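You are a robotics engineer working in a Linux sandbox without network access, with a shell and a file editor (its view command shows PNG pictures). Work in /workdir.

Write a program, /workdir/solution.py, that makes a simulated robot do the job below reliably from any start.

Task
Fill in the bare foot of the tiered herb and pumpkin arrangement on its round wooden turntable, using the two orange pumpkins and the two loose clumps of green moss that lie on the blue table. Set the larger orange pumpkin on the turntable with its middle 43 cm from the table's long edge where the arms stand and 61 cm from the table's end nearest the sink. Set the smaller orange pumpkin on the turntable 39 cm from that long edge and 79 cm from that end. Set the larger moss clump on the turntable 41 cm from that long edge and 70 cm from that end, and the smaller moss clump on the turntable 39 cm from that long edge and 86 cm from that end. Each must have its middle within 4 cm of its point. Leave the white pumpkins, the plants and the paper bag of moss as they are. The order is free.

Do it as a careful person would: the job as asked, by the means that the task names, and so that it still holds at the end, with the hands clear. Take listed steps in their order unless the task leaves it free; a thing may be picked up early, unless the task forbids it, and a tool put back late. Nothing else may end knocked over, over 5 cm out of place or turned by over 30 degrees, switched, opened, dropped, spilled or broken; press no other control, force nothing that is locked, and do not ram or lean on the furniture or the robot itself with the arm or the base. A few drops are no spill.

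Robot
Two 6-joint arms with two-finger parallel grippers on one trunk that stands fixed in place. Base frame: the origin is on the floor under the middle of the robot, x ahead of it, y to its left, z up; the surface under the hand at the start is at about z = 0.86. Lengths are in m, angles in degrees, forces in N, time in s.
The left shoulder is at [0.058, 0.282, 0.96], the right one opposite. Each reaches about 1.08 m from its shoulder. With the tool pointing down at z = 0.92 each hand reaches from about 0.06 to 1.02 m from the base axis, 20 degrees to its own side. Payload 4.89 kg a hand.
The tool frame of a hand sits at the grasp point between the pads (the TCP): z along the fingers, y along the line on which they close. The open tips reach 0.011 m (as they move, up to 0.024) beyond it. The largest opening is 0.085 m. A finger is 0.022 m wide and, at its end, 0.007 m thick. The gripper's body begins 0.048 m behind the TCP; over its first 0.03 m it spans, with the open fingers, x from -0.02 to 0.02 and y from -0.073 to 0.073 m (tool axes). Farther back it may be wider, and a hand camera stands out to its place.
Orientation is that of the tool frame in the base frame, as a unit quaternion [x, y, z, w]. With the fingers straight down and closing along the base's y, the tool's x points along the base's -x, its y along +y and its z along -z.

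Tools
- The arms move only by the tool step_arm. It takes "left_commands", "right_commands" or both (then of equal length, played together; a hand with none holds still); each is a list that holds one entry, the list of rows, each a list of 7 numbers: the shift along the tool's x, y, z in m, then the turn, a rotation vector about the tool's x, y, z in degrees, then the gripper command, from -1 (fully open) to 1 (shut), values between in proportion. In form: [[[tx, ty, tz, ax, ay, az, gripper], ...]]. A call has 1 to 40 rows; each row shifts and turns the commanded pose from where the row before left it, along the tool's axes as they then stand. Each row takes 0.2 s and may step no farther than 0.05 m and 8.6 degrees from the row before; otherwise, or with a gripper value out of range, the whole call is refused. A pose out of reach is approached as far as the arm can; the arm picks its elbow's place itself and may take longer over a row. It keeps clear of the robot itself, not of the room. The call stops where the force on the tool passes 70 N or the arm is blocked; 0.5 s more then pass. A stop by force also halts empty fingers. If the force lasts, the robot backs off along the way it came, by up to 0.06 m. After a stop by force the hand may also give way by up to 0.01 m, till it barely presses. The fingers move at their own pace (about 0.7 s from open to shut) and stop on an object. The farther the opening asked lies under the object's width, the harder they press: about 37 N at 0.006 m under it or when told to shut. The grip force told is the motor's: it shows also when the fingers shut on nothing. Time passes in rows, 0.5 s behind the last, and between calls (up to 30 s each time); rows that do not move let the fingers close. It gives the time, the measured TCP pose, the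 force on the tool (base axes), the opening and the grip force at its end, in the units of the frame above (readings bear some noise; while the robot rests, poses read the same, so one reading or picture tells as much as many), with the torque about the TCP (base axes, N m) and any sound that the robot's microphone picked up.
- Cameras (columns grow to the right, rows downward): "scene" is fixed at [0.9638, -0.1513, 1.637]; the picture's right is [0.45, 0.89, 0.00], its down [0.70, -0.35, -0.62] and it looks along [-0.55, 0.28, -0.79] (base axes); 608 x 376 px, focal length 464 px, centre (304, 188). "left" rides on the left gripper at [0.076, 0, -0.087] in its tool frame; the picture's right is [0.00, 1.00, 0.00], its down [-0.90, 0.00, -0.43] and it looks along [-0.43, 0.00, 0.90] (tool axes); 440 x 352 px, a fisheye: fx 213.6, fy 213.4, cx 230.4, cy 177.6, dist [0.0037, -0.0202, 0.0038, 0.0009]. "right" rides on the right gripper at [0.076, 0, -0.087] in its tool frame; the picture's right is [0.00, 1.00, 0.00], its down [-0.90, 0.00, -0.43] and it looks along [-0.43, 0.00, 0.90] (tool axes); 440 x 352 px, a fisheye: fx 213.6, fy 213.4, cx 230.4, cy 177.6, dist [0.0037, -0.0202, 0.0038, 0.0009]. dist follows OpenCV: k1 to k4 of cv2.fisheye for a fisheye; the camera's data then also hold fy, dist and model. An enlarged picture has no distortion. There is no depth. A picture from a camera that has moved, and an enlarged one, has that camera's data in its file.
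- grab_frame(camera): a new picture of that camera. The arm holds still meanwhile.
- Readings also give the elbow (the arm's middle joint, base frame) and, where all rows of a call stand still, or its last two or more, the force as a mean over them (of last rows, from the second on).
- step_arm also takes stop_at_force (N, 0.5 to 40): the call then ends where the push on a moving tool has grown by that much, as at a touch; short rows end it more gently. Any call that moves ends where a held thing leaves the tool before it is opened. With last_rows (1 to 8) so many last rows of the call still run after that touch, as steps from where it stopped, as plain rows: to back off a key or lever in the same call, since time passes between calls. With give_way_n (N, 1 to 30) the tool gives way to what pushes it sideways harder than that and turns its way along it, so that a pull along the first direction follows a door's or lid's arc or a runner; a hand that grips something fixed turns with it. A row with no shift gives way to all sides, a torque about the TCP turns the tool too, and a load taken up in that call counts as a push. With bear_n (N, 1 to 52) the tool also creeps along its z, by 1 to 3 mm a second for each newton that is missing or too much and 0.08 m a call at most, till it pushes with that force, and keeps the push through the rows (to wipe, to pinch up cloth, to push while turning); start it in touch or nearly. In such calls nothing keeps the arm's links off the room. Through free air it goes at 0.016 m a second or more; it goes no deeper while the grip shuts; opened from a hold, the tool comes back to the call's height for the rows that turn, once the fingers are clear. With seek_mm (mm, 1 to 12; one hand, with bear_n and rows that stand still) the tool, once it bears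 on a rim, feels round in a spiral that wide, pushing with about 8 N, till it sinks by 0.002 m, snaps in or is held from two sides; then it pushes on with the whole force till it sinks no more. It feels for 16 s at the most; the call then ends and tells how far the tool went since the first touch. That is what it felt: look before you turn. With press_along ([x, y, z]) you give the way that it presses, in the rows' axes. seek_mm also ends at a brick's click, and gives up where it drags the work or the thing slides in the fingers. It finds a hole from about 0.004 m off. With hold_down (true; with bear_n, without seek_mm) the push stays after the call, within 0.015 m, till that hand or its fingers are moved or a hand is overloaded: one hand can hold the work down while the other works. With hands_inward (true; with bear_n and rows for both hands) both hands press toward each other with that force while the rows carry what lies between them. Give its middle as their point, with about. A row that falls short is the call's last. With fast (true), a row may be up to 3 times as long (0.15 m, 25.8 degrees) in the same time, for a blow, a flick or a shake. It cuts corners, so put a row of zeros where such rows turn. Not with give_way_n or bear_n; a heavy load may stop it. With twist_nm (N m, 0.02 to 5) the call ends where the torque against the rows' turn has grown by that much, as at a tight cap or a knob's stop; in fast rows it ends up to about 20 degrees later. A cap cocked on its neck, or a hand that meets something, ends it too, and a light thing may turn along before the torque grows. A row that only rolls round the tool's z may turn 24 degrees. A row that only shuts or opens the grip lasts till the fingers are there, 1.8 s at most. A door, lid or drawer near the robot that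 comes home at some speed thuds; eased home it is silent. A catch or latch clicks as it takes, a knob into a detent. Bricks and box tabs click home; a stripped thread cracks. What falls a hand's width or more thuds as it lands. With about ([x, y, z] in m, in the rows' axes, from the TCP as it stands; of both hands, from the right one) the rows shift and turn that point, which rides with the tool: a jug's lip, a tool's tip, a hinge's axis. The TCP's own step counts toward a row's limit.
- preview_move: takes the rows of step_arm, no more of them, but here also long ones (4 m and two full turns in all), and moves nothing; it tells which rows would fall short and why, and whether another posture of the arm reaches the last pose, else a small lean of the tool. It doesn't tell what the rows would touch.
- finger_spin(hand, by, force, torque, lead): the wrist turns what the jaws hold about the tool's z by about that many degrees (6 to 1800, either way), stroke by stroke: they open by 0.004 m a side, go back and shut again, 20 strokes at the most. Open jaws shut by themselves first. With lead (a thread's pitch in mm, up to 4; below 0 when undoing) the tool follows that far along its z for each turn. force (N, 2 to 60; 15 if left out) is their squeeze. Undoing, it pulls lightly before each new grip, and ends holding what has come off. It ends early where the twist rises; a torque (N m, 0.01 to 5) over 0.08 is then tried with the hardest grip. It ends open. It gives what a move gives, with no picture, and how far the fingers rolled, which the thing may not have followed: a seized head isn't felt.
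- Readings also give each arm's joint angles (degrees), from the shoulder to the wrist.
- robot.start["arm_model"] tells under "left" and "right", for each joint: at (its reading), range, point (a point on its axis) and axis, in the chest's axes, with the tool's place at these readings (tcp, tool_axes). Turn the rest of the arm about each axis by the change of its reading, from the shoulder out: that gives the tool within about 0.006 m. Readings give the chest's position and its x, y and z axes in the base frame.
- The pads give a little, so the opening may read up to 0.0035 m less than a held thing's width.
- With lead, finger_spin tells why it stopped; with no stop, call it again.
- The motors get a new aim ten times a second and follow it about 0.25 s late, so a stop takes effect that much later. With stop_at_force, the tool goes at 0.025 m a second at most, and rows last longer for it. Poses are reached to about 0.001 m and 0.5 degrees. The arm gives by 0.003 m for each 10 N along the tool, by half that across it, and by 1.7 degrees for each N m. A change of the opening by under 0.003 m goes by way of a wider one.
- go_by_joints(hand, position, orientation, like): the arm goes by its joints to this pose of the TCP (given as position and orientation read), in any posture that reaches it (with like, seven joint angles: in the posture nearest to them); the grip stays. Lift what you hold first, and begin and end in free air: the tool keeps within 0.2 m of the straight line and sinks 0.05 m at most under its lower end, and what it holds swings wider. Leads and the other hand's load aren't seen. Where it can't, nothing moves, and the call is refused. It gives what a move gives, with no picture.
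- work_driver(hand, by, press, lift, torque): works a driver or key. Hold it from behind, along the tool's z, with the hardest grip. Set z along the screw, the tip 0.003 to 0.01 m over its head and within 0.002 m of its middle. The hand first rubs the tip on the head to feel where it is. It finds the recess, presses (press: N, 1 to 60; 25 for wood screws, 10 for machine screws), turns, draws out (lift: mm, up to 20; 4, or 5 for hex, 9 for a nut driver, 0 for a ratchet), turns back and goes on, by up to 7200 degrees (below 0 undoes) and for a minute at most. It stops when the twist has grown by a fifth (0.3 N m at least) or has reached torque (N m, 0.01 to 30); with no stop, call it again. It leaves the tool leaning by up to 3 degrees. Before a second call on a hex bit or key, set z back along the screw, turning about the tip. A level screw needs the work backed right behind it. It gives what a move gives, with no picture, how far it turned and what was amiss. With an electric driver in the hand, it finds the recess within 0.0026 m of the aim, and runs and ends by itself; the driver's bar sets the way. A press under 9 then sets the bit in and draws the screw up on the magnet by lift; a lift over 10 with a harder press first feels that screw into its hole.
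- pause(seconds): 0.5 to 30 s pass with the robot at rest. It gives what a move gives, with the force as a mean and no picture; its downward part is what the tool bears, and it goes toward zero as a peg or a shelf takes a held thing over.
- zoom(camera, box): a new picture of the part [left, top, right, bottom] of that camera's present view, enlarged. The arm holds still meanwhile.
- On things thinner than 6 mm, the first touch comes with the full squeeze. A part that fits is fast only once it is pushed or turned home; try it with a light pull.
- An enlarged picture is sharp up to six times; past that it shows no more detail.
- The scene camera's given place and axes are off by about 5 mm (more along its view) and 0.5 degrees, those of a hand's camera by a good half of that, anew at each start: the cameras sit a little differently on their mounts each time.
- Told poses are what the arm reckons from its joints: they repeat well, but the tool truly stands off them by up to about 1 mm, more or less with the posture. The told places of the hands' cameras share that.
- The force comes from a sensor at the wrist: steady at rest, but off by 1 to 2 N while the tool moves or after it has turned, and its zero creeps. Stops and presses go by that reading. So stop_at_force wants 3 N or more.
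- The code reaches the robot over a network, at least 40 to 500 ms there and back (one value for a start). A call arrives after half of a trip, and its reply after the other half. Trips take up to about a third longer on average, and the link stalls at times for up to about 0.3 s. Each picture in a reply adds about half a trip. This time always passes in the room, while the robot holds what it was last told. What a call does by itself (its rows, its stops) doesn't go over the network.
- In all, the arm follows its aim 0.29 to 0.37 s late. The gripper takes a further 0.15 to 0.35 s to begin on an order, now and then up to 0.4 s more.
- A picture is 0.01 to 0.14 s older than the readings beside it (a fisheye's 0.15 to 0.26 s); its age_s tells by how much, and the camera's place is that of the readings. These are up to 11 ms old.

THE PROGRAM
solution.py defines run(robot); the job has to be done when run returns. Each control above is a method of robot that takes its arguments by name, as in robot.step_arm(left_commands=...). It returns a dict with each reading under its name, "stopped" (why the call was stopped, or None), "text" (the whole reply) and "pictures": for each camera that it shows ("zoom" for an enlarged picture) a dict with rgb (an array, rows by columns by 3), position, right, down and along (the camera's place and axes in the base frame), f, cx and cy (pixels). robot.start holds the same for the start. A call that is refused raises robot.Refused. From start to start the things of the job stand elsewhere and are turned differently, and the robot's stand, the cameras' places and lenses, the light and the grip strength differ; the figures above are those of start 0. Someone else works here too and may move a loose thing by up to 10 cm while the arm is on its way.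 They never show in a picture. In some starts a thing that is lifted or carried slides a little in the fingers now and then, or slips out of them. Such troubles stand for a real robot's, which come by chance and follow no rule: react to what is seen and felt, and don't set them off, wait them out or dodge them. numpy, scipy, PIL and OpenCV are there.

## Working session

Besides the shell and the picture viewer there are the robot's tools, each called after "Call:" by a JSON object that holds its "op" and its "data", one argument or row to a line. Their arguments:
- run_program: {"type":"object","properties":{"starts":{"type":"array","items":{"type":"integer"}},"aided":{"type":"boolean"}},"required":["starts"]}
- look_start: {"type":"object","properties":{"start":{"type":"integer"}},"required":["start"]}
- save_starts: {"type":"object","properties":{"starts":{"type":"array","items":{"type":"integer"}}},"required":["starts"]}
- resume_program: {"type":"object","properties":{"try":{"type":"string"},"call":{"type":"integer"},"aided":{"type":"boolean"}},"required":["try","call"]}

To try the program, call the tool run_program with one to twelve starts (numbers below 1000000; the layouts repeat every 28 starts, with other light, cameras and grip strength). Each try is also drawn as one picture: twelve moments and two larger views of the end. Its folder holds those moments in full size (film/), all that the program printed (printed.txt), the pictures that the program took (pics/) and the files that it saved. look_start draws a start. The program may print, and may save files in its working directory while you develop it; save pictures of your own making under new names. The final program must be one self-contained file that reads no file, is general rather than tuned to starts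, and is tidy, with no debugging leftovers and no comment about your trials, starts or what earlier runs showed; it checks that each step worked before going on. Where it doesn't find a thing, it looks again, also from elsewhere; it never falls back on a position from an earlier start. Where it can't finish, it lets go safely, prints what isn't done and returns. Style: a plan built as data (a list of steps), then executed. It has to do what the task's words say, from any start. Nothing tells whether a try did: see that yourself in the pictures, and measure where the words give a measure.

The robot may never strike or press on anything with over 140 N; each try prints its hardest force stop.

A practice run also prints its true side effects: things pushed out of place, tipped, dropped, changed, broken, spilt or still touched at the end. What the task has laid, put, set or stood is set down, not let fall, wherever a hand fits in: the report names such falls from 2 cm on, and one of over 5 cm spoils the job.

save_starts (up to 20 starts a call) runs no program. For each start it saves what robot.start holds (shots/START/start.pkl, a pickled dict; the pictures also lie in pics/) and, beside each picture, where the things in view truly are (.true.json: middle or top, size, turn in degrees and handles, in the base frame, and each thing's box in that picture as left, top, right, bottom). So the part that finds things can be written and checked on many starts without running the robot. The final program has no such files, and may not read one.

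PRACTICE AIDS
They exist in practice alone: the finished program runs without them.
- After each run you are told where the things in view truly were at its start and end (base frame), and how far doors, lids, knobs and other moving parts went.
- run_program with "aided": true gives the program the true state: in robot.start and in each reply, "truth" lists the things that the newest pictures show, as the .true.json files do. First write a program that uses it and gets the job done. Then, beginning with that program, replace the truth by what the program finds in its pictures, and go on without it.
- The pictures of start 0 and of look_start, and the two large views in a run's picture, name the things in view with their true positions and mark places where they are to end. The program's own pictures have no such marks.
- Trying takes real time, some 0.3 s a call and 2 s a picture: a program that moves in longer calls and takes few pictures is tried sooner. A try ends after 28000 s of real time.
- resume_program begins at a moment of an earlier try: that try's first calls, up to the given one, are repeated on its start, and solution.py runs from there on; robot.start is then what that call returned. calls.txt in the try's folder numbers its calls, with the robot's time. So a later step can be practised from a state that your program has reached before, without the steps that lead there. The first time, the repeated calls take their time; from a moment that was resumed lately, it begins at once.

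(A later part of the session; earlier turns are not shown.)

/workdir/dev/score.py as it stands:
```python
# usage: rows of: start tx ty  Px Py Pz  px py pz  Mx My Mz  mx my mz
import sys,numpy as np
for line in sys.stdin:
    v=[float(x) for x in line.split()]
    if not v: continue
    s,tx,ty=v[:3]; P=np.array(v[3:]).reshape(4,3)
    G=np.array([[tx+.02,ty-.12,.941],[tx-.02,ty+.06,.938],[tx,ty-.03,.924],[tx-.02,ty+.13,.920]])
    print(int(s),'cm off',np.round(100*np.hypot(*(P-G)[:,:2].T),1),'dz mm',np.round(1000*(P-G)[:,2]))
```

Call:
{"op": "run_program", "data": {
  "starts": [310,311,312,313,314,315,316,317,318,319,320,321]
}}

```text
start 310: the program ran to its end; ended at 168 s after 128 calls; force stops 0; side effects: none; picture: runs/032_start310/film.png
truly, at the start (base frame, m): mini pumpkin middle [0.588, 0.001, 0.891], turned -90.0 degrees; turntable front top [0.725, 0.17, 0.91], turned -90.0 degrees; mini pumpkin middle [0.53, 0.241, 0.888], turned 8.0 degrees; moss clump middle [0.619, -0.16, 0.874]; moss clump middle [0.529, 0.45, 0.87]; sage sprig middle [0.886, 0.364, 1.16], turned to -0.1 degrees (shut 0.0, open 80.0); wire vine sprig middle [0.863, 0.311, 1.029], turned to 0.0 degrees (shut 0.0, open 80.0); wire vine sprig middle [0.872, 0.314, 1.032], turned to 0.0 degrees (shut 0.0, open 80.0); wire vine sprig middle [0.826, 0.297, 0.962], turned to 0.0 degrees (shut 0.0, open 80.0); sage sprig middle [0.9, 0.351, 1.212], turned to -0.1 degrees (shut 0.0, open 80.0); wire vine sprig middle [0.877, 0.309, 1.028], turned to -0.0 degrees (shut 0.0, open 80.0); wire vine sprig middle [0.874, 0.322, 1.01], turned to 0.0 degrees (shut 0.0, open 80.0); nursery pot middle [0.783, 0.517, 0.906], turned -178.0 degrees; marjoram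 sprig middle [0.909, 0.34, 1.174], turned to -0.0 degrees (shut 0.0, open 80.0); wire vine sprig middle [0.875, 0.341, 0.995], turned to 0.0 degrees (shut 0.0, open 80.0); wire vine sprig middle [0.899, 0.296, 1.124], turned to 0.0 degrees (shut 0.0, open 80.0)
truly, at the end (base frame, m): mini pumpkin middle [0.746, 0.046, 0.941], turned -86.0 degrees; turntable front top [0.725, 0.17, 0.91], turned -90.0 degrees; mini pumpkin middle [0.71, 0.226, 0.938], turned 9.0 degrees; moss clump middle [0.724, 0.135, 0.924]; moss clump middle [0.709, 0.295, 0.92]; mini pumpkin middle [0.661, -0.46, 0.893], turned -166.0 degrees; ball of twine middle [0.68, 0.72, 0.895], turned -90.0 degrees
truly, parts that move: sage sprig turns from 0 (shut) to 80 (open) degrees: -0.1 at the start, -0.1 to -0.1 on the way, -0.1 at the end; wire vine sprig turns from 0 (shut) to 80 (open) degrees: 0 at the start, 0 to 0 on the way, 0 at the end; wire vine sprig turns from 0 (shut) to 80 (open) degrees: 0 at the start, 0 to 0 on the way, 0 at the end; wire vine sprig turns from 0 (shut) to 80 (open) degrees: 0 at the start, 0 to 0 on the way, 0 at the end; sage sprig turns from 0 (shut) to 80 (open) degrees: -0.1 at the start, -0.1 to -0.1 on the way, -0.1 at the end; wire vine sprig turns from 0 (shut) to 80 (open) degrees: -0 at the start, -0 to -0 on the way, 0 at the end; wire vine sprig turns from 0 (shut) to 80 (open) degrees: 0 at the start, 0 to 0 on the way, 0 at the end; marjoram sprig turns from 0 (shut) to 80 (open) degrees: -0 at the start, -0 to -0 on the way, 0 at the end
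The larger orange pumpkin: it has moved.
Done: the larger moss clump is 0.7 cm from its point.
Done: the smaller moss clump is 0.9 cm from its point.
Done: the larger orange pumpkin is 0.7 cm from its point.
Done: the smaller orange pumpkin is 0.7 cm from its point.

start 311: the program ran to its end; ended at 158 s after 110 calls; force stops 0; side effects: none; picture: runs/032_start311/film.png
truly, at the start (base frame, m): mini pumpkin middle [0.563, 0.001, 0.891], turned -90.0 degrees; turntable front top [0.725, 0.17, 0.91], turned -90.0 degrees; mini pumpkin middle [0.416, 0.219, 0.888], turned -147.0 degrees; moss clump middle [0.619, -0.16, 0.874]; moss clump middle [0.529, 0.45, 0.87]; mini pumpkin middle [0.71, -0.29, 0.893], turned -27.0 degrees; wire vine sprig middle [0.826, 0.297, 0.962], turned to 0.0 degrees (shut 0.0, open 80.0); wire vine sprig middle [0.863, 0.311, 1.029], turned to 0.0 degrees (shut 0.0, open 80.0); nursery pot middle [0.783, 0.517, 0.906], turned -178.0 degrees; wire vine sprig middle [0.872, 0.314, 1.032], turned to 0.0 degrees (shut 0.0, open 80.0); wire vine sprig middle [0.841, 0.213, 1.017], turned to 0.0 degrees (shut 0.0, open 80.0); mini pumpkin middle [0.83, 0.246, 0.942], turned -82.0 degrees; wire vine sprig middle [0.874, 0.322, 1.01], turned to 0.0 degrees (shut 0.0, open 80.0); wire vine sprig middle [0.877, 0.309, 1.028], turned to -0.0 degrees (shut 0.0, open 80.0); wire vine sprig middle [0.875, 0.341, 0.995], turned to 0.0 degrees (shut 0.0, open 80.0); sage sprig middle [0.886, 0.364, 1.16], turned to -0.1 degrees (shut 0.0, open 80.0)
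truly, at the end (base frame, m): mini pumpkin middle [0.747, 0.045, 0.941], turned -91.0 degrees; turntable front top [0.725, 0.17, 0.91], turned -90.0 degrees; mini pumpkin middle [0.712, 0.224, 0.938], turned -147.0 degrees; moss clump middle [0.728, 0.133, 0.924]; moss clump middle [0.711, 0.294, 0.92]; mini pumpkin middle [0.661, -0.46, 0.893], turned -166.0 degrees; ball of twine middle [0.68, 0.72, 0.895], turned -90.0 degrees
truly, parts that move: wire vine sprig turns from 0 (shut) to 80 (open) degrees: 0 at the start, 0 to 0 on the way, 0 at the end; wire vine sprig turns from 0 (shut) to 80 (open) degrees: 0 at the start, 0 to 0 on the way, 0 at the end; wire vine sprig turns from 0 (shut) to 80 (open) degrees: 0 at the start, 0 to 0 on the way, 0 at the end; wire vine sprig turns from 0 (shut) to 80 (open) degrees: 0 at the start, 0 to 0 on the way, 0 at the end; wire vine sprig turns from 0 (shut) to 80 (open) degrees: 0 at the start, 0 to 0 on the way, 0 at the end; wire vine sprig turns from 0 (shut) to 80 (open) degrees: -0 at the start, -0 to -0 on the way, 0 at the end; sage sprig turns from 0 (shut) to 80 (open) degrees: -0.1 at the start, -0.1 to -0.1 on the way, -0.1 at the end; wire vine sprig turns from 0 (shut) to 80 (open) degrees: 0 at the start, 0 to 0 on the way, 0 at the end
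Done: the larger moss clump is 0.4 cm from its point.
Done: the smaller moss clump is 0.6 cm from its point.
Done: the larger orange pumpkin is 0.3 cm from its point.
Done: the smaller orange pumpkin is 0.5 cm from its point.

start 312: the program ran to its end; ended at 163 s after 111 calls; force stops 0; side effects: none; picture: runs/032_start312/film.png
truly, at the start (base frame, m): mini pumpkin middle [0.619, -0.049, 0.891], turned -90.0 degrees; turntable front top [0.725, 0.12, 0.91], turned -90.0 degrees; mini pumpkin middle [0.424, 0.177, 0.888], turned -58.0 degrees; moss clump middle [0.619, -0.21, 0.874]; moss clump middle [0.529, 0.4, 0.87]; nursery pot middle [0.783, 0.467, 0.906], turned -178.0 degrees; sage sprig middle [0.886, 0.314, 1.16], turned to -0.1 degrees (shut 0.0, open 80.0); mini pumpkin middle [0.71, -0.34, 0.893], turned -27.0 degrees; wire vine sprig middle [0.826, 0.247, 0.962], turned to 0.0 degrees (shut 0.0, open 80.0); wire vine sprig middle [0.863, 0.261, 1.029], turned to 0.0 degrees (shut 0.0, open 80.0); wire vine sprig middle [0.874, 0.272, 1.01], turned to 0.0 degrees (shut 0.0, open 80.0); wire vine sprig middle [0.875, 0.291, 0.995], turned to 0.0 degrees (shut 0.0, open 80.0); wire vine sprig middle [0.877, 0.259, 1.028], turned to -0.0 degrees (shut 0.0, open 80.0); wire vine sprig middle [0.9, 0.287, 1.086], turned to 0.0 degrees (shut 0.0, open 80.0); sage sprig middle [0.9, 0.301, 1.212], turned to -0.1 degrees (shut 0.0, open 80.0); mini pumpkin middle [0.89, -0.033, 0.941], turned -90.0 degrees
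truly, at the end (base frame, m): mini pumpkin middle [0.746, -0.003, 0.941], turned -91.0 degrees; turntable front top [0.725, 0.12, 0.91], turned -90.0 degrees; mini pumpkin middle [0.71, 0.177, 0.938], turned -58.0 degrees; moss clump middle [0.727, 0.086, 0.924]; moss clump middle [0.709, 0.247, 0.92]; mini pumpkin middle [0.661, -0.51, 0.893], turned -166.0 degrees; ball of twine middle [0.68, 0.67, 0.895], turned -90.0 degrees
truly, parts that move: sage sprig turns from 0 (shut) to 80 (open) degrees: -0.1 at the start, -0.1 to -0.1 on the way, -0.1 at the end; wire vine sprig turns from 0 (shut) to 80 (open) degrees: 0 at the start, 0 to 0 on the way, 0 at the end; wire vine sprig turns from 0 (shut) to 80 (open) degrees: 0 at the start, 0 to 0 on the way, 0 at the end; wire vine sprig turns from 0 (shut) to 80 (open) degrees: 0 at the start, 0 to 0 on the way, 0 at the end; wire vine sprig turns from 0 (shut) to 80 (open) degrees: -0 at the start, -0 to -0 on the way, 0 at the end; wire vine sprig turns from 0 (shut) to 80 (open) degrees: 0 at the start, 0 to 0 on the way, 0 at the end; sage sprig turns from 0 (shut) to 80 (open) degrees: -0.1 at the start, -0.1 to -0.1 on the way, -0.1 at the end; wire vine sprig turns from 0 (shut) to 80 (open) degrees: 0 at the start, 0 to 0 on the way, 0 at the end
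Done: the larger moss clump is 0.2 cm from its point.
Done: the smaller moss clump is 0.3 cm from its point.
Done: the larger orange pumpkin is 0.4 cm from its point.
Done: the smaller orange pumpkin is 0.3 cm from its point.

start 313: the program ran to its end; ended at 274 s after 188 calls; force stops 0; side effects: none; picture: runs/032_start313/film.png
truly, at the start (base frame, m): mini pumpkin middle [0.403, 0.07, 0.891], turned -95.0 degrees; turntable front top [0.675, 0.17, 0.91], turned -90.0 degrees; mini pumpkin middle [0.307, 0.281, 0.888], turned -11.0 degrees; moss clump middle [0.569, -0.16, 0.874]; moss clump middle [0.479, 0.45, 0.87]; wire vine sprig middle [0.776, 0.297, 0.962], turned to 0.0 degrees (shut 0.0, open 80.0); sage sprig middle [0.836, 0.364, 1.16], turned to -0.1 degrees (shut 0.0, open 80.0); wire vine sprig middle [0.822, 0.314, 1.032], turned to 0.0 degrees (shut 0.0, open 80.0); nursery pot middle [0.733, 0.517, 0.906], turned -178.0 degrees; wire vine sprig middle [0.824, 0.322, 1.01], turned to 0.0 degrees (shut 0.0, open 80.0); wire vine sprig middle [0.825, 0.341, 0.995], turned to 0.0 degrees (shut 0.0, open 80.0); wire vine sprig middle [0.791, 0.213, 1.017], turned to 0.0 degrees (shut 0.0, open 80.0); wire vine sprig middle [0.849, 0.296, 1.124], turned to 0.0 degrees (shut 0.0, open 80.0); sage sprig middle [0.85, 0.351, 1.212], turned to -0.1 degrees (shut 0.0, open 80.0); marjoram sprig middle [0.859, 0.34, 1.174], turned to -0.0 degrees (shut 0.0, open 80.0); mini pumpkin middle [0.779, 0.246, 0.942], turned -82.0 degrees
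truly, at the end (base frame, m): mini pumpkin middle [0.697, 0.045, 0.941], turned 138.0 degrees; turntable front top [0.675, 0.17, 0.91], turned -90.0 degrees; mini pumpkin middle [0.659, 0.225, 0.938], turned -13.0 degrees; moss clump middle [0.677, 0.134, 0.924]; moss clump middle [0.662, 0.295, 0.92]; mini pumpkin middle [0.611, -0.46, 0.893], turned -166.0 degrees; ball of twine middle [0.63, 0.72, 0.895], turned -90.0 degrees
truly, parts that move: wire vine sprig turns from 0 (shut) to 80 (open) degrees: 0 at the start, 0 to 0 on the way, 0 at the end; sage sprig turns from 0 (shut) to 80 (open) degrees: -0.1 at the start, -0.1 to -0.1 on the way, -0.1 at the end; wire vine sprig turns from 0 (shut) to 80 (open) degrees: 0 at the start, 0 to 0 on the way, 0 at the end; wire vine sprig turns from 0 (shut) to 80 (open) degrees: 0 at the start, 0 to 0 on the way, 0 at the end; wire vine sprig turns from 0 (shut) to 80 (open) degrees: 0 at the start, 0 to 0 on the way, 0 at the end; wire vine sprig turns from 0 (shut) to 80 (open) degrees: 0 at the start, 0 to 0 on the way, 0 at the end; sage sprig turns from 0 (shut) to 80 (open) degrees: -0.1 at the start, -0.1 to -0.1 on the way, -0.1 at the end; marjoram sprig turns from 0 (shut) to 80 (open) degrees: -0 at the start, -0 to -0 on the way, 0 at the end
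The larger orange pumpkin: it slipped out of the fingers.
Done: the larger moss clump is 0.5 cm from its point.
Done: the smaller moss clump is 0.7 cm from its point.
Done: the larger orange pumpkin is 0.5 cm from its point.
Done: the smaller orange pumpkin is 0.5 cm from its point.

start 314: the program ran to its end; ended at 168 s after 122 calls; force stops 0; side effects: none; picture: runs/032_start314/film.png
truly, at the start (base frame, m): mini pumpkin middle [0.46, -0.014, 0.891], turned -2.0 degrees; turntable front top [0.625, 0.12, 0.91], turned -90.0 degrees; mini pumpkin middle [0.288, 0.166, 0.888], turned 87.0 degrees; moss clump middle [0.519, -0.21, 0.874]; moss clump middle [0.429, 0.4, 0.87]; nursery pot middle [0.683, 0.467, 0.906], turned -178.0 degrees; sage sprig middle [0.786, 0.314, 1.16], turned to -0.1 degrees (shut 0.0, open 80.0); oregano sprig middle [0.805, 0.386, 1.022], turned to -0.0 degrees (shut 0.0, open 80.0); oregano sprig middle [0.81, 0.358, 1.052], turned to 0.0 degrees (shut 0.0, open 80.0); oregano sprig middle [0.808, 0.372, 1.036], turned to 0.0 degrees (shut 0.0, open 80.0); oregano sprig middle [0.799, 0.409, 0.992], turned to -0.1 degrees (shut 0.0, open 80.0); wire vine sprig middle [0.763, 0.261, 1.029], turned to 0.0 degrees (shut 0.0, open 80.0); oregano sprig middle [0.82, 0.378, 1.04], turned to 0.0 degrees (shut 0.0, open 80.0); oregano sprig middle [0.829, 0.376, 1.093], turned to -0.1 degrees (shut 0.0, open 80.0); wire vine sprig middle [0.772, 0.264, 1.032], turned to 0.0 degrees (shut 0.0, open 80.0); wire vine sprig middle [0.775, 0.291, 0.995], turned to 0.0 degrees (shut 0.0, open 80.0)
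truly, at the end (base frame, m): mini pumpkin middle [0.651, -0.006, 0.941], turned 2.0 degrees; turntable front top [0.625, 0.12, 0.91], turned -90.0 degrees; mini pumpkin middle [0.613, 0.175, 0.938], turned 88.0 degrees; moss clump middle [0.628, 0.083, 0.924]; moss clump middle [0.614, 0.243, 0.92]; ball of twine middle [0.58, 0.67, 0.895], turned -90.0 degrees; mini pumpkin middle [0.561, -0.51, 0.893], turned -166.0 degrees; oregano cutting middle [0.571, 0.82, 0.868], turned -90.0 degrees; nursery pot middle [0.683, 0.467, 0.906], turned -178.0 degrees
truly, parts that move: sage sprig turns from 0 (shut) to 80 (open) degrees: -0.1 at the start, -0.1 to 0 on the way, -0.1 at the end; oregano sprig turns from 0 (shut) to 80 (open) degrees: -0 at the start, -0 to -0 on the way, -0 at the end; oregano sprig turns from 0 (shut) to 80 (open) degrees: 0 at the start, -0.1 to 0 on the way, 0 at the end; oregano sprig turns from 0 (shut) to 80 (open) degrees: 0 at the start, 0 to 0 on the way, 0 at the end; oregano sprig turns from 0 (shut) to 80 (open) degrees: -0.1 at the start, -0.1 to -0 on the way, -0 at the end; wire vine sprig turns from 0 (shut) to 80 (open) degrees: 0 at the start, 0 to 0 on the way, 0 at the end; oregano sprig turns from 0 (shut) to 80 (open) degrees: 0 at the start, 0 to 0 on the way, 0 at the end; wire vine sprig turns from 0 (shut) to 80 (open) degrees: 0 at the start, 0 to 0 on the way, 0 at the end
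The larger orange pumpkin: it has moved.
Done: the larger moss clump is 0.6 cm from its point.
Done: the smaller moss clump is 0.8 cm from its point.
Done: the larger orange pumpkin is 0.4 cm from its point.
Done: the smaller orange pumpkin is 0.4 cm from its point.

start 315: the program ran to its end; ended at 144 s after 107 calls; force stops 0; side effects: none; picture: runs/032_start315/film.png
truly, at the start (base frame, m): mini pumpkin middle [0.508, 0.051, 0.891], turned -90.0 degrees; turntable front top [0.625, 0.22, 0.91], turned -90.0 degrees; mini pumpkin middle [0.434, 0.324, 0.888], turned -38.0 degrees; moss clump middle [0.519, -0.11, 0.874]; moss clump middle [0.429, 0.5, 0.87]; sage sprig middle [0.786, 0.414, 1.16], turned to -0.1 degrees (shut 0.0, open 80.0); mini pumpkin middle [0.61, -0.24, 0.893], turned -27.0 degrees; sage sprig middle [0.8, 0.401, 1.212], turned to -0.1 degrees (shut 0.0, open 80.0); nursery pot middle [0.683, 0.567, 0.906], turned -178.0 degrees; marjoram sprig middle [0.809, 0.39, 1.174], turned to -0.0 degrees (shut 0.0, open 80.0); wire vine sprig middle [0.8, 0.387, 1.086], turned to 0.0 degrees (shut 0.0, open 80.0); wire vine sprig middle [0.763, 0.361, 1.029], turned to 0.0 degrees (shut 0.0, open 80.0); oregano sprig middle [0.81, 0.458, 1.052], turned to 0.0 degrees (shut 0.0, open 80.0); oregano sprig middle [0.829, 0.476, 1.093], turned to -0.1 degrees (shut 0.0, open 80.0); oregano sprig middle [0.808, 0.472, 1.036], turned to 0.0 degrees (shut 0.0, open 80.0); wire vine sprig middle [0.772, 0.364, 1.032], turned to 0.0 degrees (shut 0.0, open 80.0)
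truly, at the end (base frame, m): mini pumpkin middle [0.65, 0.1, 0.941], turned -92.0 degrees; turntable front top [0.625, 0.22, 0.91], turned -90.0 degrees; mini pumpkin middle [0.611, 0.281, 0.938], turned -39.0 degrees; moss clump middle [0.628, 0.188, 0.924]; moss clump middle [0.611, 0.35, 0.92]; ball of twine middle [0.58, 0.77, 0.895], turned -90.0 degrees; mini pumpkin middle [0.561, -0.41, 0.893], turned -166.0 degrees; nursery pot middle [0.683, 0.567, 0.906], turned -178.0 degrees
truly, parts that move: sage sprig turns from 0 (shut) to 80 (open) degrees: -0.1 at the start, -0.1 to -0.1 on the way, -0.1 at the end; sage sprig turns from 0 (shut) to 80 (open) degrees: -0.1 at the start, -0.1 to -0.1 on the way, -0.1 at the end; marjoram sprig turns from 0 (shut) to 80 (open) degrees: -0 at the start, -0 to -0 on the way, 0 at the end; wire vine sprig turns from 0 (shut) to 80 (open) degrees: 0 at the start, 0 to 0 on the way, 0 at the end; wire vine sprig turns from 0 (shut) to 80 (open) degrees: 0 at the start, 0 to 0 on the way, 0 at the end; oregano sprig turns from 0 (shut) to 80 (open) degrees: 0 at the start, -0.1 to 0 on the way, 0 at the end; oregano sprig turns from 0 (shut) to 80 (open) degrees: 0 at the start, 0 to 0 on the way, 0 at the end; wire vine sprig turns from 0 (shut) to 80 (open) degrees: 0 at the start, 0 to 0 on the way, 0 at the end
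Done: the larger moss clump is 0.5 cm from its point.
Done: the smaller moss clump is 0.4 cm from its point.
Done: the larger orange pumpkin is 0.5 cm from its point.
Done: the smaller orange pumpkin is 0.3 cm from its point.

start 316: the program ran to its end; ended at 157 s after 112 calls; force stops 0; side effects: none; picture: runs/032_start316/film.png
truly, at the start (base frame, m): mini pumpkin middle [0.34, 0.001, 0.891], turned -90.0 degrees; turntable front top [0.675, 0.17, 0.91], turned -90.0 degrees; mini pumpkin middle [0.31, 0.251, 0.888], turned -90.0 degrees; moss clump middle [0.569, -0.16, 0.874]; moss clump middle [0.479, 0.45, 0.87]; nursery pot middle [0.733, 0.517, 0.906], turned -178.0 degrees; sage sprig middle [0.836, 0.364, 1.16], turned to -0.1 degrees (shut 0.0, open 80.0); wire vine sprig middle [0.813, 0.311, 1.029], turned to 0.0 degrees (shut 0.0, open 80.0); wire vine sprig middle [0.822, 0.314, 1.032], turned to 0.0 degrees (shut 0.0, open 80.0); wire vine sprig middle [0.776, 0.297, 0.962], turned to 0.0 degrees (shut 0.0, open 80.0); oregano sprig middle [0.855, 0.436, 1.022], turned to -0.0 degrees (shut 0.0, open 80.0); oregano sprig middle [0.859, 0.421, 1.036], turned to 0.0 degrees (shut 0.0, open 80.0); wire vine sprig middle [0.825, 0.341, 0.995], turned to 0.0 degrees (shut 0.0, open 80.0); wire vine sprig middle [0.824, 0.322, 1.01], turned to 0.0 degrees (shut 0.0, open 80.0); oregano sprig middle [0.849, 0.459, 0.992], turned to -0.1 degrees (shut 0.0, open 80.0); marjoram sprig middle [0.859, 0.339, 1.174], turned to -0.0 degrees (shut 0.0, open 80.0)
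truly, at the end (base frame, m): mini pumpkin middle [0.696, 0.045, 0.941], turned -91.0 degrees; turntable front top [0.675, 0.169, 0.91], turned -90.0 degrees; mini pumpkin middle [0.661, 0.226, 0.938], turned -88.0 degrees; moss clump middle [0.674, 0.134, 0.924]; moss clump middle [0.659, 0.295, 0.92]; mini pumpkin middle [0.611, -0.46, 0.893], turned -166.0 degrees; ball of twine middle [0.63, 0.72, 0.895], turned -90.0 degrees
truly, parts that move: sage sprig turns from 0 (shut) to 80 (open) degrees: -0.1 at the start, -0.1 to -0.1 on the way, -0.1 at the end; wire vine sprig turns from 0 (shut) to 80 (open) degrees: 0 at the start, 0 to 0 on the way, 0 at the end; wire vine sprig turns from 0 (shut) to 80 (open) degrees: 0 at the start, 0 to 0 on the way, 0 at the end; wire vine sprig turns from 0 (shut) to 80 (open) degrees: 0 at the start, 0 to 0 on the way, 0 at the end; oregano sprig turns from 0 (shut) to 80 (open) degrees: -0 at the start, -0 to -0 on the way, 0 at the end; oregano sprig turns from 0 (shut) to 80 (open) degrees: 0 at the start, 0 to 0 on the way, 0 at the end; wire vine sprig turns from 0 (shut) to 80 (open) degrees: 0 at the start, 0 to 0 on the way, 0 at the end; oregano sprig turns from 0 (shut) to 80 (open) degrees: -0.1 at the start, -0.1 to -0 on the way, -0 at the end
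Done: the larger moss clump is 0.8 cm from its point.
Done: the smaller moss clump is 0.7 cm from its point.
Done: the larger orange pumpkin is 0.9 cm from its point.
Done: the smaller orange pumpkin is 0.6 cm from its point.

start 317: the program ran to its end; ended at 165 s after 109 calls; force stops 0; side effects: none; picture: runs/032_start317/film.png
truly, at the start (base frame, m): mini pumpkin middle [0.481, 0.001, 0.891], turned -90.0 degrees; turntable front top [0.625, 0.17, 0.91], turned -90.0 degrees; mini pumpkin middle [0.461, 0.223, 0.888], turned -107.0 degrees; moss clump middle [0.519, -0.16, 0.874]; moss clump middle [0.429, 0.45, 0.87]; sage sprig middle [0.786, 0.364, 1.16], turned to -0.1 degrees (shut 0.0, open 80.0); sage sprig middle [0.8, 0.351, 1.212], turned to -0.1 degrees (shut 0.0, open 80.0); wire vine sprig middle [0.763, 0.311, 1.029], turned to 0.0 degrees (shut 0.0, open 80.0); marjoram sprig middle [0.809, 0.339, 1.174], turned to -0.0 degrees (shut 0.0, open 80.0); wire vine sprig middle [0.772, 0.314, 1.032], turned to 0.0 degrees (shut 0.0, open 80.0); wire vine sprig middle [0.726, 0.297, 0.962], turned to 0.0 degrees (shut 0.0, open 80.0); wire vine sprig middle [0.799, 0.296, 1.124], turned to 0.0 degrees (shut 0.0, open 80.0); nursery pot middle [0.683, 0.517, 0.906], turned -178.0 degrees; wire vine sprig middle [0.777, 0.309, 1.028], turned to -0.0 degrees (shut 0.0, open 80.0); wire vine sprig middle [0.774, 0.322, 1.01], turned to 0.0 degrees (shut 0.0, open 80.0); wire vine sprig middle [0.775, 0.341, 0.995], turned to 0.0 degrees (shut 0.0, open 80.0)
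truly, at the end (base frame, m): mini pumpkin middle [0.656, 0.054, 0.941], turned -89.0 degrees; turntable front top [0.625, 0.17, 0.91], turned -90.0 degrees; mini pumpkin middle [0.613, 0.234, 0.938], turned -108.0 degrees; moss clump middle [0.635, 0.144, 0.924]; moss clump middle [0.613, 0.303, 0.92]; ball of twine middle [0.58, 0.72, 0.895], turned -90.0 degrees; mini pumpkin middle [0.561, -0.46, 0.893], turned -166.0 degrees; nursery pot middle [0.683, 0.517, 0.906], turned -178.0 degrees; oregano cutting middle [0.571, 0.869, 0.868], turned -90.0 degrees
truly, parts that move: sage sprig turns from 0 (shut) to 80 (open) degrees: -0.1 at the start, -0.1 to -0.1 on the way, -0.1 at the end; sage sprig turns from 0 (shut) to 80 (open) degrees: -0.1 at the start, -0.1 to -0.1 on the way, -0.1 at the end; wire vine sprig turns from 0 (shut) to 80 (open) degrees: 0 at the start, 0 to 0 on the way, 0 at the end; marjoram sprig turns from 0 (shut) to 80 (open) degrees: -0 at the start, -0 to -0 on the way, 0 at the end; wire vine sprig turns from 0 (shut) to 80 (open) degrees: 0 at the start, 0 to 0 on the way, 0 at the end; wire vine sprig turns from 0 (shut) to 80 (open) degrees: 0 at the start, 0 to 0 on the way, 0 at the end; wire vine sprig turns from 0 (shut) to 80 (open) degrees: 0 at the start, 0 to 0 on the way, 0 at the end; wire vine sprig turns from 0 (shut) to 80 (open) degrees: -0 at the start, -0 to -0 on the way, 0 at the end
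Done: the larger moss clump is 0.6 cm from its point.
Done: the smaller moss clump is 0.8 cm from its point.
Done: the larger orange pumpkin is 0.7 cm from its point.
Done: the smaller orange pumpkin is 0.6 cm from its point.

start 318: the program ran to its end; ended at 270 s after 172 calls; force stops 0; side effects: none; picture: runs/032_start318/film.png
truly, at the start (base frame, m): mini pumpkin middle [0.312, -0.11, 0.891], turned 85.0 degrees; turntable front top [0.625, 0.17, 0.91], turned -90.0 degrees; mini pumpkin middle [0.28, 0.258, 0.888], turned 41.0 degrees; moss clump middle [0.519, -0.16, 0.874]; moss clump middle [0.429, 0.45, 0.87]; sage sprig middle [0.786, 0.364, 1.16], turned to -0.1 degrees (shut 0.0, open 80.0); sage sprig middle [0.8, 0.351, 1.212], turned to -0.1 degrees (shut 0.0, open 80.0); marjoram sprig middle [0.809, 0.34, 1.174], turned to -0.0 degrees (shut 0.0, open 80.0); oregano sprig middle [0.829, 0.426, 1.093], turned to -0.1 degrees (shut 0.0, open 80.0); oregano sprig middle [0.81, 0.408, 1.052], turned to 0.0 degrees (shut 0.0, open 80.0); wire vine sprig middle [0.8, 0.337, 1.086], turned to 0.0 degrees (shut 0.0, open 80.0); oregano sprig middle [0.808, 0.422, 1.036], turned to 0.0 degrees (shut 0.0, open 80.0); oregano sprig middle [0.805, 0.436, 1.022], turned to -0.0 degrees (shut 0.0, open 80.0); oregano sprig middle [0.831, 0.443, 1.058], turned to -0.0 degrees (shut 0.0, open 80.0); oregano sprig middle [0.834, 0.472, 1.057], turned to -0.1 degrees (shut 0.0, open 80.0); oregano sprig middle [0.82, 0.428, 1.04], turned to 0.0 degrees (shut 0.0, open 80.0)
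truly, at the end (base frame, m): mini pumpkin middle [0.649, 0.049, 0.941], turned -44.0 degrees; turntable front top [0.625, 0.17, 0.91], turned -90.0 degrees; mini pumpkin middle [0.609, 0.229, 0.938], turned 41.0 degrees; moss clump middle [0.63, 0.138, 0.924]; moss clump middle [0.61, 0.298, 0.92]; ball of twine middle [0.58, 0.72, 0.895], turned -90.0 degrees; mini pumpkin middle [0.561, -0.46, 0.893], turned -166.0 degrees; nursery pot middle [0.683, 0.517, 0.906], turned -178.0 degrees; oregano cutting middle [0.571, 0.87, 0.868], turned -90.0 degrees
truly, parts that move: sage sprig turns from 0 (shut) to 80 (open) degrees: -0.1 at the start, -0.1 to -0.1 on the way, -0.1 at the end; sage sprig turns from 0 (shut) to 80 (open) degrees: -0.1 at the start, -0.1 to -0.1 on the way, -0.1 at the end; marjoram sprig turns from 0 (shut) to 80 (open) degrees: -0 at the start, -0 to -0 on the way, 0 at the end; oregano sprig turns from 0 (shut) to 80 (open) degrees: -0.1 at the start, -0.1 to 0 on the way, 0 at the end; wire vine sprig turns from 0 (shut) to 80 (open) degrees: 0 at the start, 0 to 0 on the way, 0 at the end; oregano sprig turns from 0 (shut) to 80 (open) degrees: 0 at the start, 0 to 0 on the way, 0 at the end; oregano sprig turns from 0 (shut) to 80 (open) degrees: -0 at the start, -0 to -0 on the way, -0 at the end; oregano sprig turns from 0 (shut) to 80 (open) degrees: -0 at the start, -0 to -0 on the way, -0 at the end
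The larger orange pumpkin: it slipped out of the fingers.
Done: the larger moss clump is 0.3 cm from its point.
Done: the smaller moss clump is 0.3 cm from its point.
Done: the larger orange pumpkin is 0.2 cm from its point.
Done: the smaller orange pumpkin is 0.1 cm from its point.

start 319: the program ran to its end; ended at 182 s after 119 calls; force stops 0; side effects: none; picture: runs/032_start319/film.png
truly, at the start (base frame, m): mini pumpkin middle [0.477, -0.01, 0.891], turned -94.0 degrees; turntable front top [0.675, 0.22, 0.91], turned -90.0 degrees; mini pumpkin middle [0.352, 0.293, 0.888], turned 31.0 degrees; moss clump middle [0.569, -0.11, 0.874]; moss clump middle [0.479, 0.5, 0.87]; mini pumpkin middle [0.66, -0.24, 0.893], turned -27.0 degrees; sage sprig middle [0.836, 0.414, 1.16], turned to -0.1 degrees (shut 0.0, open 80.0); sage sprig middle [0.85, 0.401, 1.212], turned to -0.1 degrees (shut 0.0, open 80.0); wire vine sprig middle [0.813, 0.361, 1.029], turned to 0.0 degrees (shut 0.0, open 80.0); wire vine sprig middle [0.776, 0.347, 0.962], turned to 0.0 degrees (shut 0.0, open 80.0); wire vine sprig middle [0.822, 0.364, 1.032], turned to 0.0 degrees (shut 0.0, open 80.0); wire vine sprig middle [0.849, 0.346, 1.124], turned to 0.0 degrees (shut 0.0, open 80.0); wire vine sprig middle [0.85, 0.387, 1.086], turned to 0.0 degrees (shut 0.0, open 80.0); nursery pot middle [0.733, 0.567, 0.906], turned -178.0 degrees; wire vine sprig middle [0.827, 0.359, 1.028], turned to -0.0 degrees (shut 0.0, open 80.0); wire vine sprig middle [0.824, 0.372, 1.01], turned to 0.0 degrees (shut 0.0, open 80.0)
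truly, at the end (base frame, m): mini pumpkin middle [0.698, 0.099, 0.941], turned -90.0 degrees; turntable front top [0.675, 0.22, 0.91], turned -90.0 degrees; mini pumpkin middle [0.659, 0.279, 0.938], turned 31.0 degrees; moss clump middle [0.677, 0.188, 0.924]; moss clump middle [0.659, 0.349, 0.92]; ball of twine middle [0.63, 0.77, 0.895], turned -90.0 degrees; mini pumpkin middle [0.611, -0.41, 0.893], turned -166.0 degrees
truly, parts that move: sage sprig turns from 0 (shut) to 80 (open) degrees: -0.1 at the start, -0.1 to -0.1 on the way, -0.1 at the end; sage sprig turns from 0 (shut) to 80 (open) degrees: -0.1 at the start, -0.1 to -0.1 on the way, -0.1 at the end; wire vine sprig turns from 0 (shut) to 80 (open) degrees: 0 at the start, 0 to 0 on the way, 0 at the end; wire vine sprig turns from 0 (shut) to 80 (open) degrees: 0 at the start, 0 to 0 on the way, 0 at the end; wire vine sprig turns from 0 (shut) to 80 (open) degrees: 0 at the start, 0 to 0 on the way, 0 at the end; wire vine sprig turns from 0 (shut) to 80 (open) degrees: 0 at the start, 0 to 0 on the way, 0 at the end; wire vine sprig turns from 0 (shut) to 80 (open) degrees: 0 at the start, 0 to 0 on the way, 0 at the end; wire vine sprig turns from 0 (shut) to 80 (open) degrees: -0 at the start, -0 to -0 on the way, 0 at the end
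The larger orange pumpkin: it has moved.
Done: the larger moss clump is 0.1 cm from its point.
Done: the smaller moss clump is 0.2 cm from its point.
Done: the larger orange pumpkin is 0.2 cm from its point.
Done: the smaller orange pumpkin is 0.2 cm from its point.

start 320: the program ran to its end; ended at 163 s after 124 calls; force stops 0; side effects: none; picture: runs/032_start320/film.png
truly, at the start (base frame, m): mini pumpkin middle [0.411, -0.016, 0.891], turned -87.0 degrees; turntable front top [0.675, 0.17, 0.91], turned -90.0 degrees; mini pumpkin middle [0.379, 0.263, 0.888], turned -159.0 degrees; moss clump middle [0.569, -0.16, 0.874]; moss clump middle [0.479, 0.45, 0.87]; nursery pot middle [0.733, 0.517, 0.906], turned -178.0 degrees; wire vine sprig middle [0.813, 0.311, 1.029], turned to 0.0 degrees (shut 0.0, open 80.0); wire vine sprig middle [0.822, 0.314, 1.032], turned to 0.0 degrees (shut 0.0, open 80.0); wire vine sprig middle [0.776, 0.297, 0.962], turned to 0.0 degrees (shut 0.0, open 80.0); wire vine sprig middle [0.825, 0.341, 0.995], turned to 0.0 degrees (shut 0.0, open 80.0); wire vine sprig middle [0.824, 0.322, 1.01], turned to 0.0 degrees (shut 0.0, open 80.0); oregano sprig middle [0.855, 0.436, 1.022], turned to -0.0 degrees (shut 0.0, open 80.0); wire vine sprig middle [0.827, 0.309, 1.028], turned to -0.0 degrees (shut 0.0, open 80.0); oregano sprig middle [0.849, 0.459, 0.992], turned to -0.1 degrees (shut 0.0, open 80.0); oregano sprig middle [0.87, 0.428, 1.04], turned to 0.0 degrees (shut 0.0, open 80.0); wire vine sprig middle [0.822, 0.3, 0.998], turned to 0.0 degrees (shut 0.0, open 80.0)
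truly, at the end (base frame, m): mini pumpkin middle [0.697, 0.045, 0.941], turned -83.0 degrees; turntable front top [0.675, 0.17, 0.91], turned -90.0 degrees; mini pumpkin middle [0.665, 0.226, 0.938], turned -164.0 degrees; moss clump middle [0.677, 0.134, 0.924]; moss clump middle [0.66, 0.295, 0.92]; mini pumpkin middle [0.611, -0.46, 0.893], turned -166.0 degrees; ball of twine middle [0.63, 0.72, 0.895], turned -90.0 degrees
truly, parts that move: wire vine sprig turns from 0 (shut) to 80 (open) degrees: 0 at the start, 0 to 0 on the way, 0 at the end; wire vine sprig turns from 0 (shut) to 80 (open) degrees: 0 at the start, 0 to 0 on the way, 0 at the end; wire vine sprig turns from 0 (shut) to 80 (open) degrees: 0 at the start, 0 to 0 on the way, 0 at the end; wire vine sprig turns from 0 (shut) to 80 (open) degrees: 0 at the start, 0 to 0 on the way, 0 at the end; oregano sprig turns from 0 (shut) to 80 (open) degrees: -0 at the start, -0 to -0 on the way, 0 at the end; wire vine sprig turns from 0 (shut) to 80 (open) degrees: -0 at the start, -0 to -0 on the way, 0 at the end; oregano sprig turns from 0 (shut) to 80 (open) degrees: -0.1 at the start, -0.1 to -0 on the way, -0 at the end; oregano sprig turns from 0 (shut) to 80 (open) degrees: 0 at the start, 0 to 0 on the way, 0 at the end
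The larger orange pumpkin: it has moved.
Done: the larger moss clump is 0.1 cm from its point.
Done: the smaller moss clump is 0.2 cm from its point.
Done: the larger orange pumpkin is 0.2 cm from its point.
Done: the smaller orange pumpkin is 0.5 cm from its point.

start 321: the program ran to its end; ended at 163 s after 112 calls; force stops 0; side effects: none; picture: runs/032_start321/film.png
truly, at the start (base frame, m): mini pumpkin middle [0.518, -0.006, 0.891], turned -92.0 degrees; turntable front top [0.675, 0.17, 0.91], turned -90.0 degrees; mini pumpkin middle [0.338, 0.238, 0.888], turned -11.0 degrees; moss clump middle [0.569, -0.16, 0.874]; moss clump middle [0.479, 0.45, 0.87]; mini pumpkin middle [0.66, -0.29, 0.893], turned -27.0 degrees; mini pumpkin middle [0.84, 0.016, 0.941], turned -90.0 degrees; wire vine sprig middle [0.791, 0.213, 1.017], turned to 0.0 degrees (shut 0.0, open 80.0); wire vine sprig middle [0.776, 0.297, 0.962], turned to 0.0 degrees (shut 0.0, open 80.0); wire vine sprig middle [0.813, 0.311, 1.029], turned to 0.0 degrees (shut 0.0, open 80.0); sage sprig middle [0.836, 0.364, 1.16], turned to -0.1 degrees (shut 0.0, open 80.0); marjoram cutting middle [0.842, 0.057, 0.913], turned -90.0 degrees; wire vine sprig middle [0.822, 0.314, 1.032], turned to 0.0 degrees (shut 0.0, open 80.0); wire vine sprig middle [0.823, 0.219, 1.062], turned to 0.0 degrees (shut 0.0, open 80.0); wire vine sprig middle [0.849, 0.296, 1.124], turned to 0.0 degrees (shut 0.0, open 80.0); wire vine sprig middle [0.827, 0.309, 1.028], turned to -0.0 degrees (shut 0.0, open 80.0)
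truly, at the end (base frame, m): mini pumpkin middle [0.7, 0.052, 0.941], turned -93.0 degrees; turntable front top [0.675, 0.17, 0.91], turned -90.0 degrees; mini pumpkin middle [0.665, 0.231, 0.938], turned -12.0 degrees; moss clump middle [0.68, 0.14, 0.924]; moss clump middle [0.664, 0.3, 0.92]; ball of twine middle [0.63, 0.72, 0.895], turned -90.0 degrees; mini pumpkin middle [0.611, -0.46, 0.893], turned -166.0 degrees
truly, parts that move: wire vine sprig turns from 0 (shut) to 80 (open) degrees: 0 at the start, 0 to 0 on the way, 0 at the end; wire vine sprig turns from 0 (shut) to 80 (open) degrees: 0 at the start, 0 to 0 on the way, 0 at the end; wire vine sprig turns from 0 (shut) to 80 (open) degrees: 0 at the start, 0 to 0 on the way, 0 at the end; sage sprig turns from 0 (shut) to 80 (open) degrees: -0.1 at the start, -0.1 to -0.1 on the way, -0.1 at the end; wire vine sprig turns from 0 (shut) to 80 (open) degrees: 0 at the start, 0 to 0 on the way, 0 at the end; wire vine sprig turns from 0 (shut) to 80 (open) degrees: 0 at the start, 0 to 0 on the way, 0 at the end; wire vine sprig turns from 0 (shut) to 80 (open) degrees: 0 at the start, 0 to 0 on the way, 0 at the end; wire vine sprig turns from 0 (shut) to 80 (open) degrees: -0 at the start, -0 to -0 on the way, 0 at the end
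Done: the larger moss clump is 0.2 cm from its point.
Done: the smaller moss clump is 0.6 cm from its point.
Done: the larger orange pumpkin is 0.4 cm from its point.
Done: the smaller orange pumpkin is 0.4 cm from its point.
```

```bash
cd /workdir; python3 dev/score.py <<'EOF'
310 .725 .17 .746 .046 .941 .71 .226 .938 .724 .135 .924 .709 .295 .92
311 .725 .17 .747 .045 .941 .712 .224 .938 .728 .133 .924 .711 .294 .92
312 .725 .12 .746 -.003 .941 .71 .177 .938 .727 .086 .924 .709 .247 .92
313 .675 .17 .697 .045 .941 .659 .225 .938 .677 .134 .924 .662 .295 .92
314 .625 .12 .651 -.006 .941 .613 .175 .938 .628 .083 .924 .614 .243 .92
315 .625 .22 .65 .1 .941 .611 .281 .938 .628 .188 .924 .611 .35 .92
316 .675 .17 .696 .045 .941 .661 .226 .938 .674 .134 .924 .659 .295 .92
317 .625 .17 .656 .054 .941 .613 .234 .938 .635 .144 .924 .613 .303 .92
318 .625 .17 .649 .049 .941 .609 .229 .938 .63 .138 .924 .61 .298 .92
319 .675 .22 .698 .099 .941 .659 .279 .938 .677 .188 .924 .659 .349 .92
320 .675 .17 .697 .045 .941 .665 .226 .938 .677 .134 .924 .66 .295 .92
321 .675 .17 .7 .052 .941 .665 .231 .938 .68 .14 .924 .664 .3 .92
EOF
md5sum solution.py dev/final2.py
```

```text
310 cm off [0.4 0.6 0.5 0.6] dz mm [0. 0. 0. 0.]
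311 cm off [0.5 0.9 0.8 0.8] dz mm [0. 0. 0. 0.]
312 cm off [0.3 0.6 0.4 0.5] dz mm [0. 0. 0. 0.]
313 cm off [0.5 0.6 0.6 0.9] dz mm [0. 0. 0. 0.]
314 cm off [0.8 0.9 0.8 1.1] dz mm [0. 0. 0. 0.]
315 cm off [0.5 0.6 0.4 0.6] dz mm [0. 0. 0. 0.]
316 cm off [0.5 0.7 0.6 0.6] dz mm [0. 0. 0. 0.]
317 cm off [1.2 0.9 1.1 0.9] dz mm [0. 0. 0. 0.]
318 cm off [0.4 0.4 0.5 0.5] dz mm [0. 0. 0. 0.]
319 cm off [0.3 0.4 0.3 0.4] dz mm [0. 0. 0. 0.]
320 cm off [0.5 1.1 0.6 0.7] dz mm [0. 0. 0. 0.]
321 cm off [0.5 1.  0.5 0.9] dz mm [0. 0. 0. 0.]
f5b155d605e04a095050c02725cc36ad  solution.py
f5b155d605e04a095050c02725cc36ad  dev/final2.py
```

View /workdir/runs/032_start313/film.png

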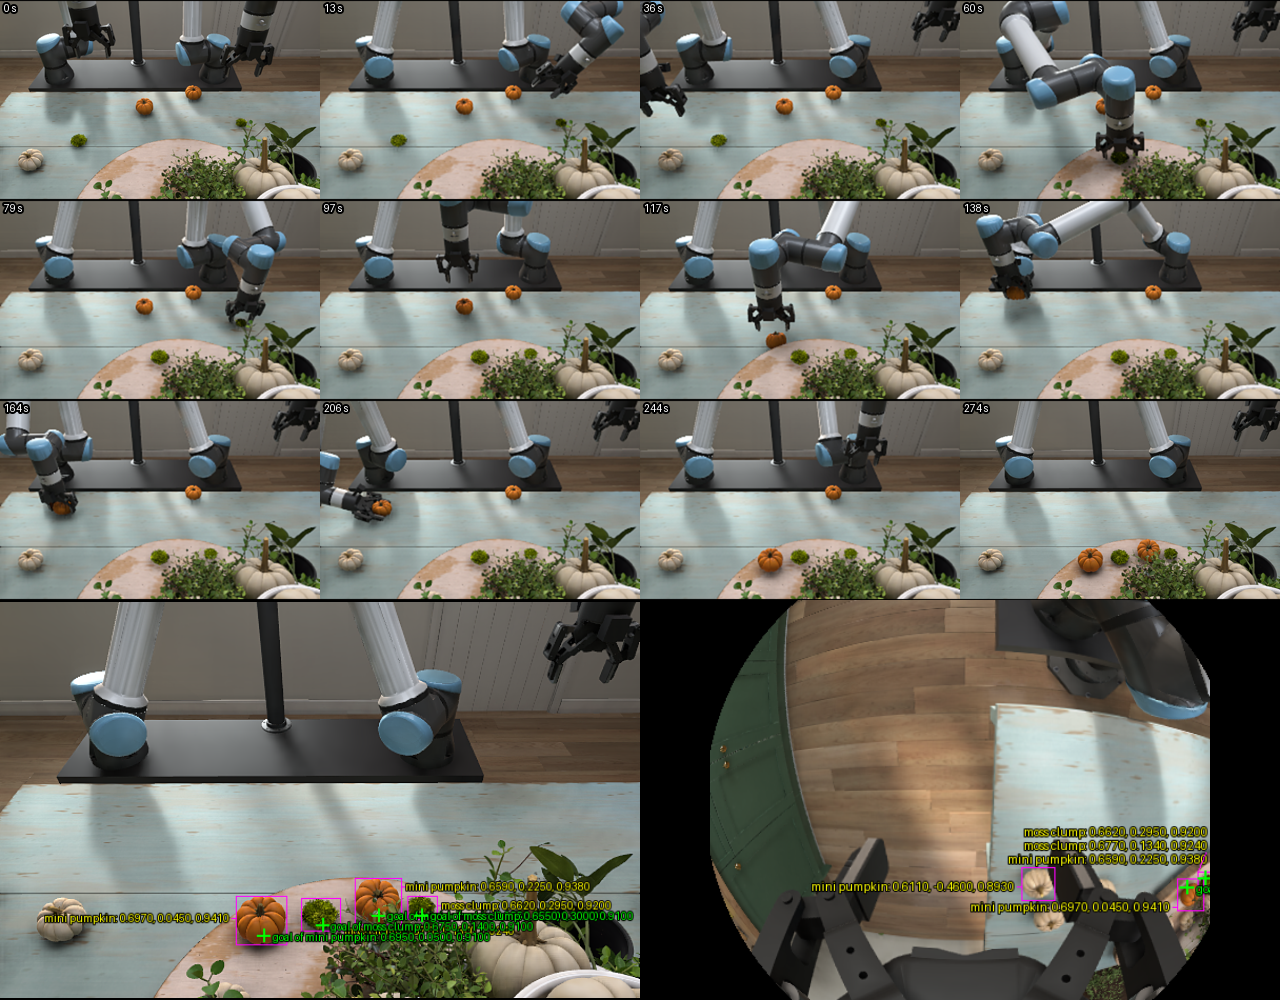

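View /workdir/runs/032_start318/film.png

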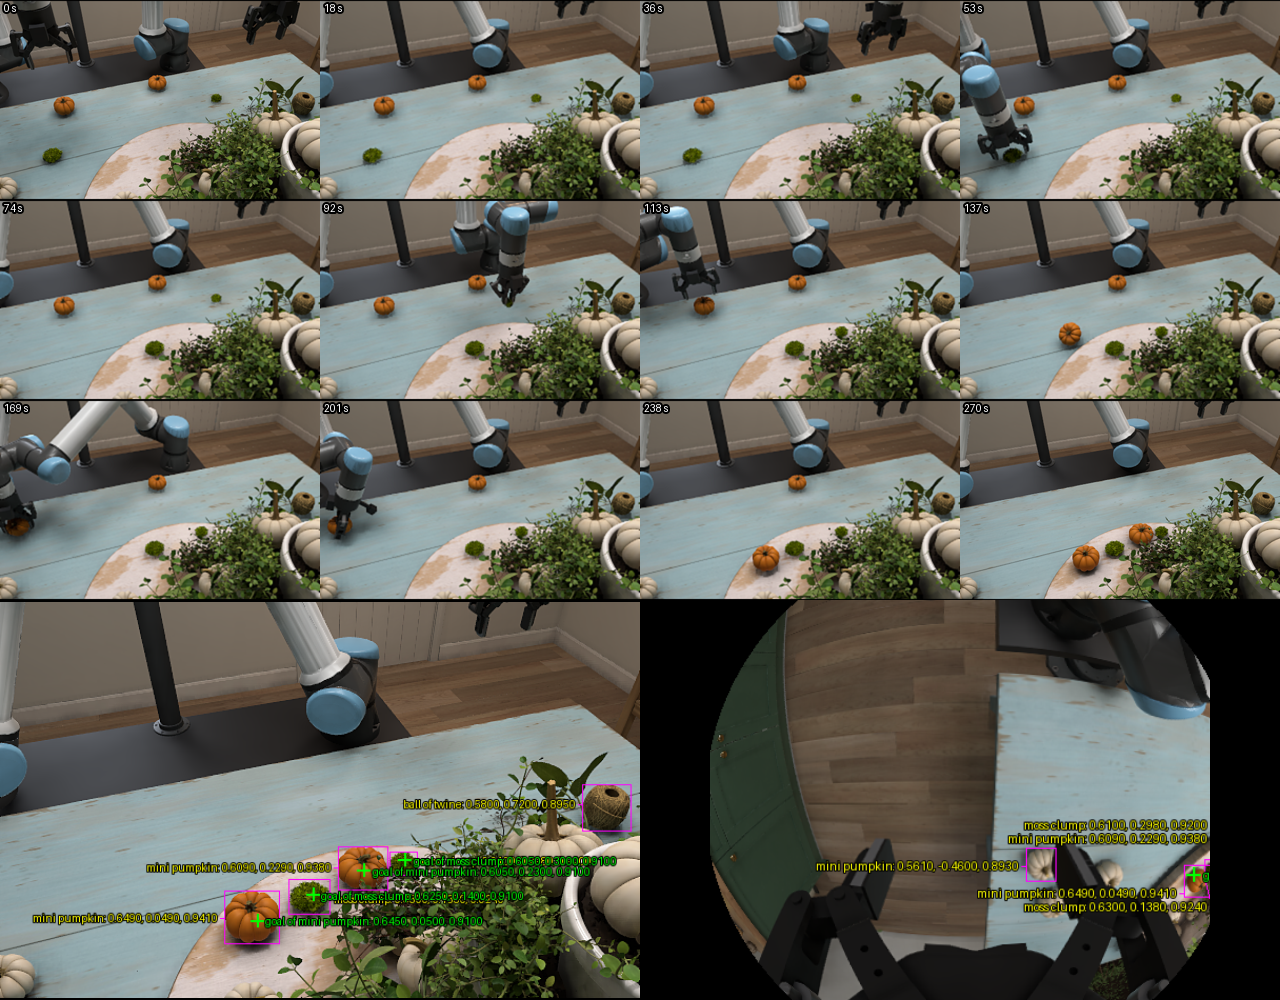

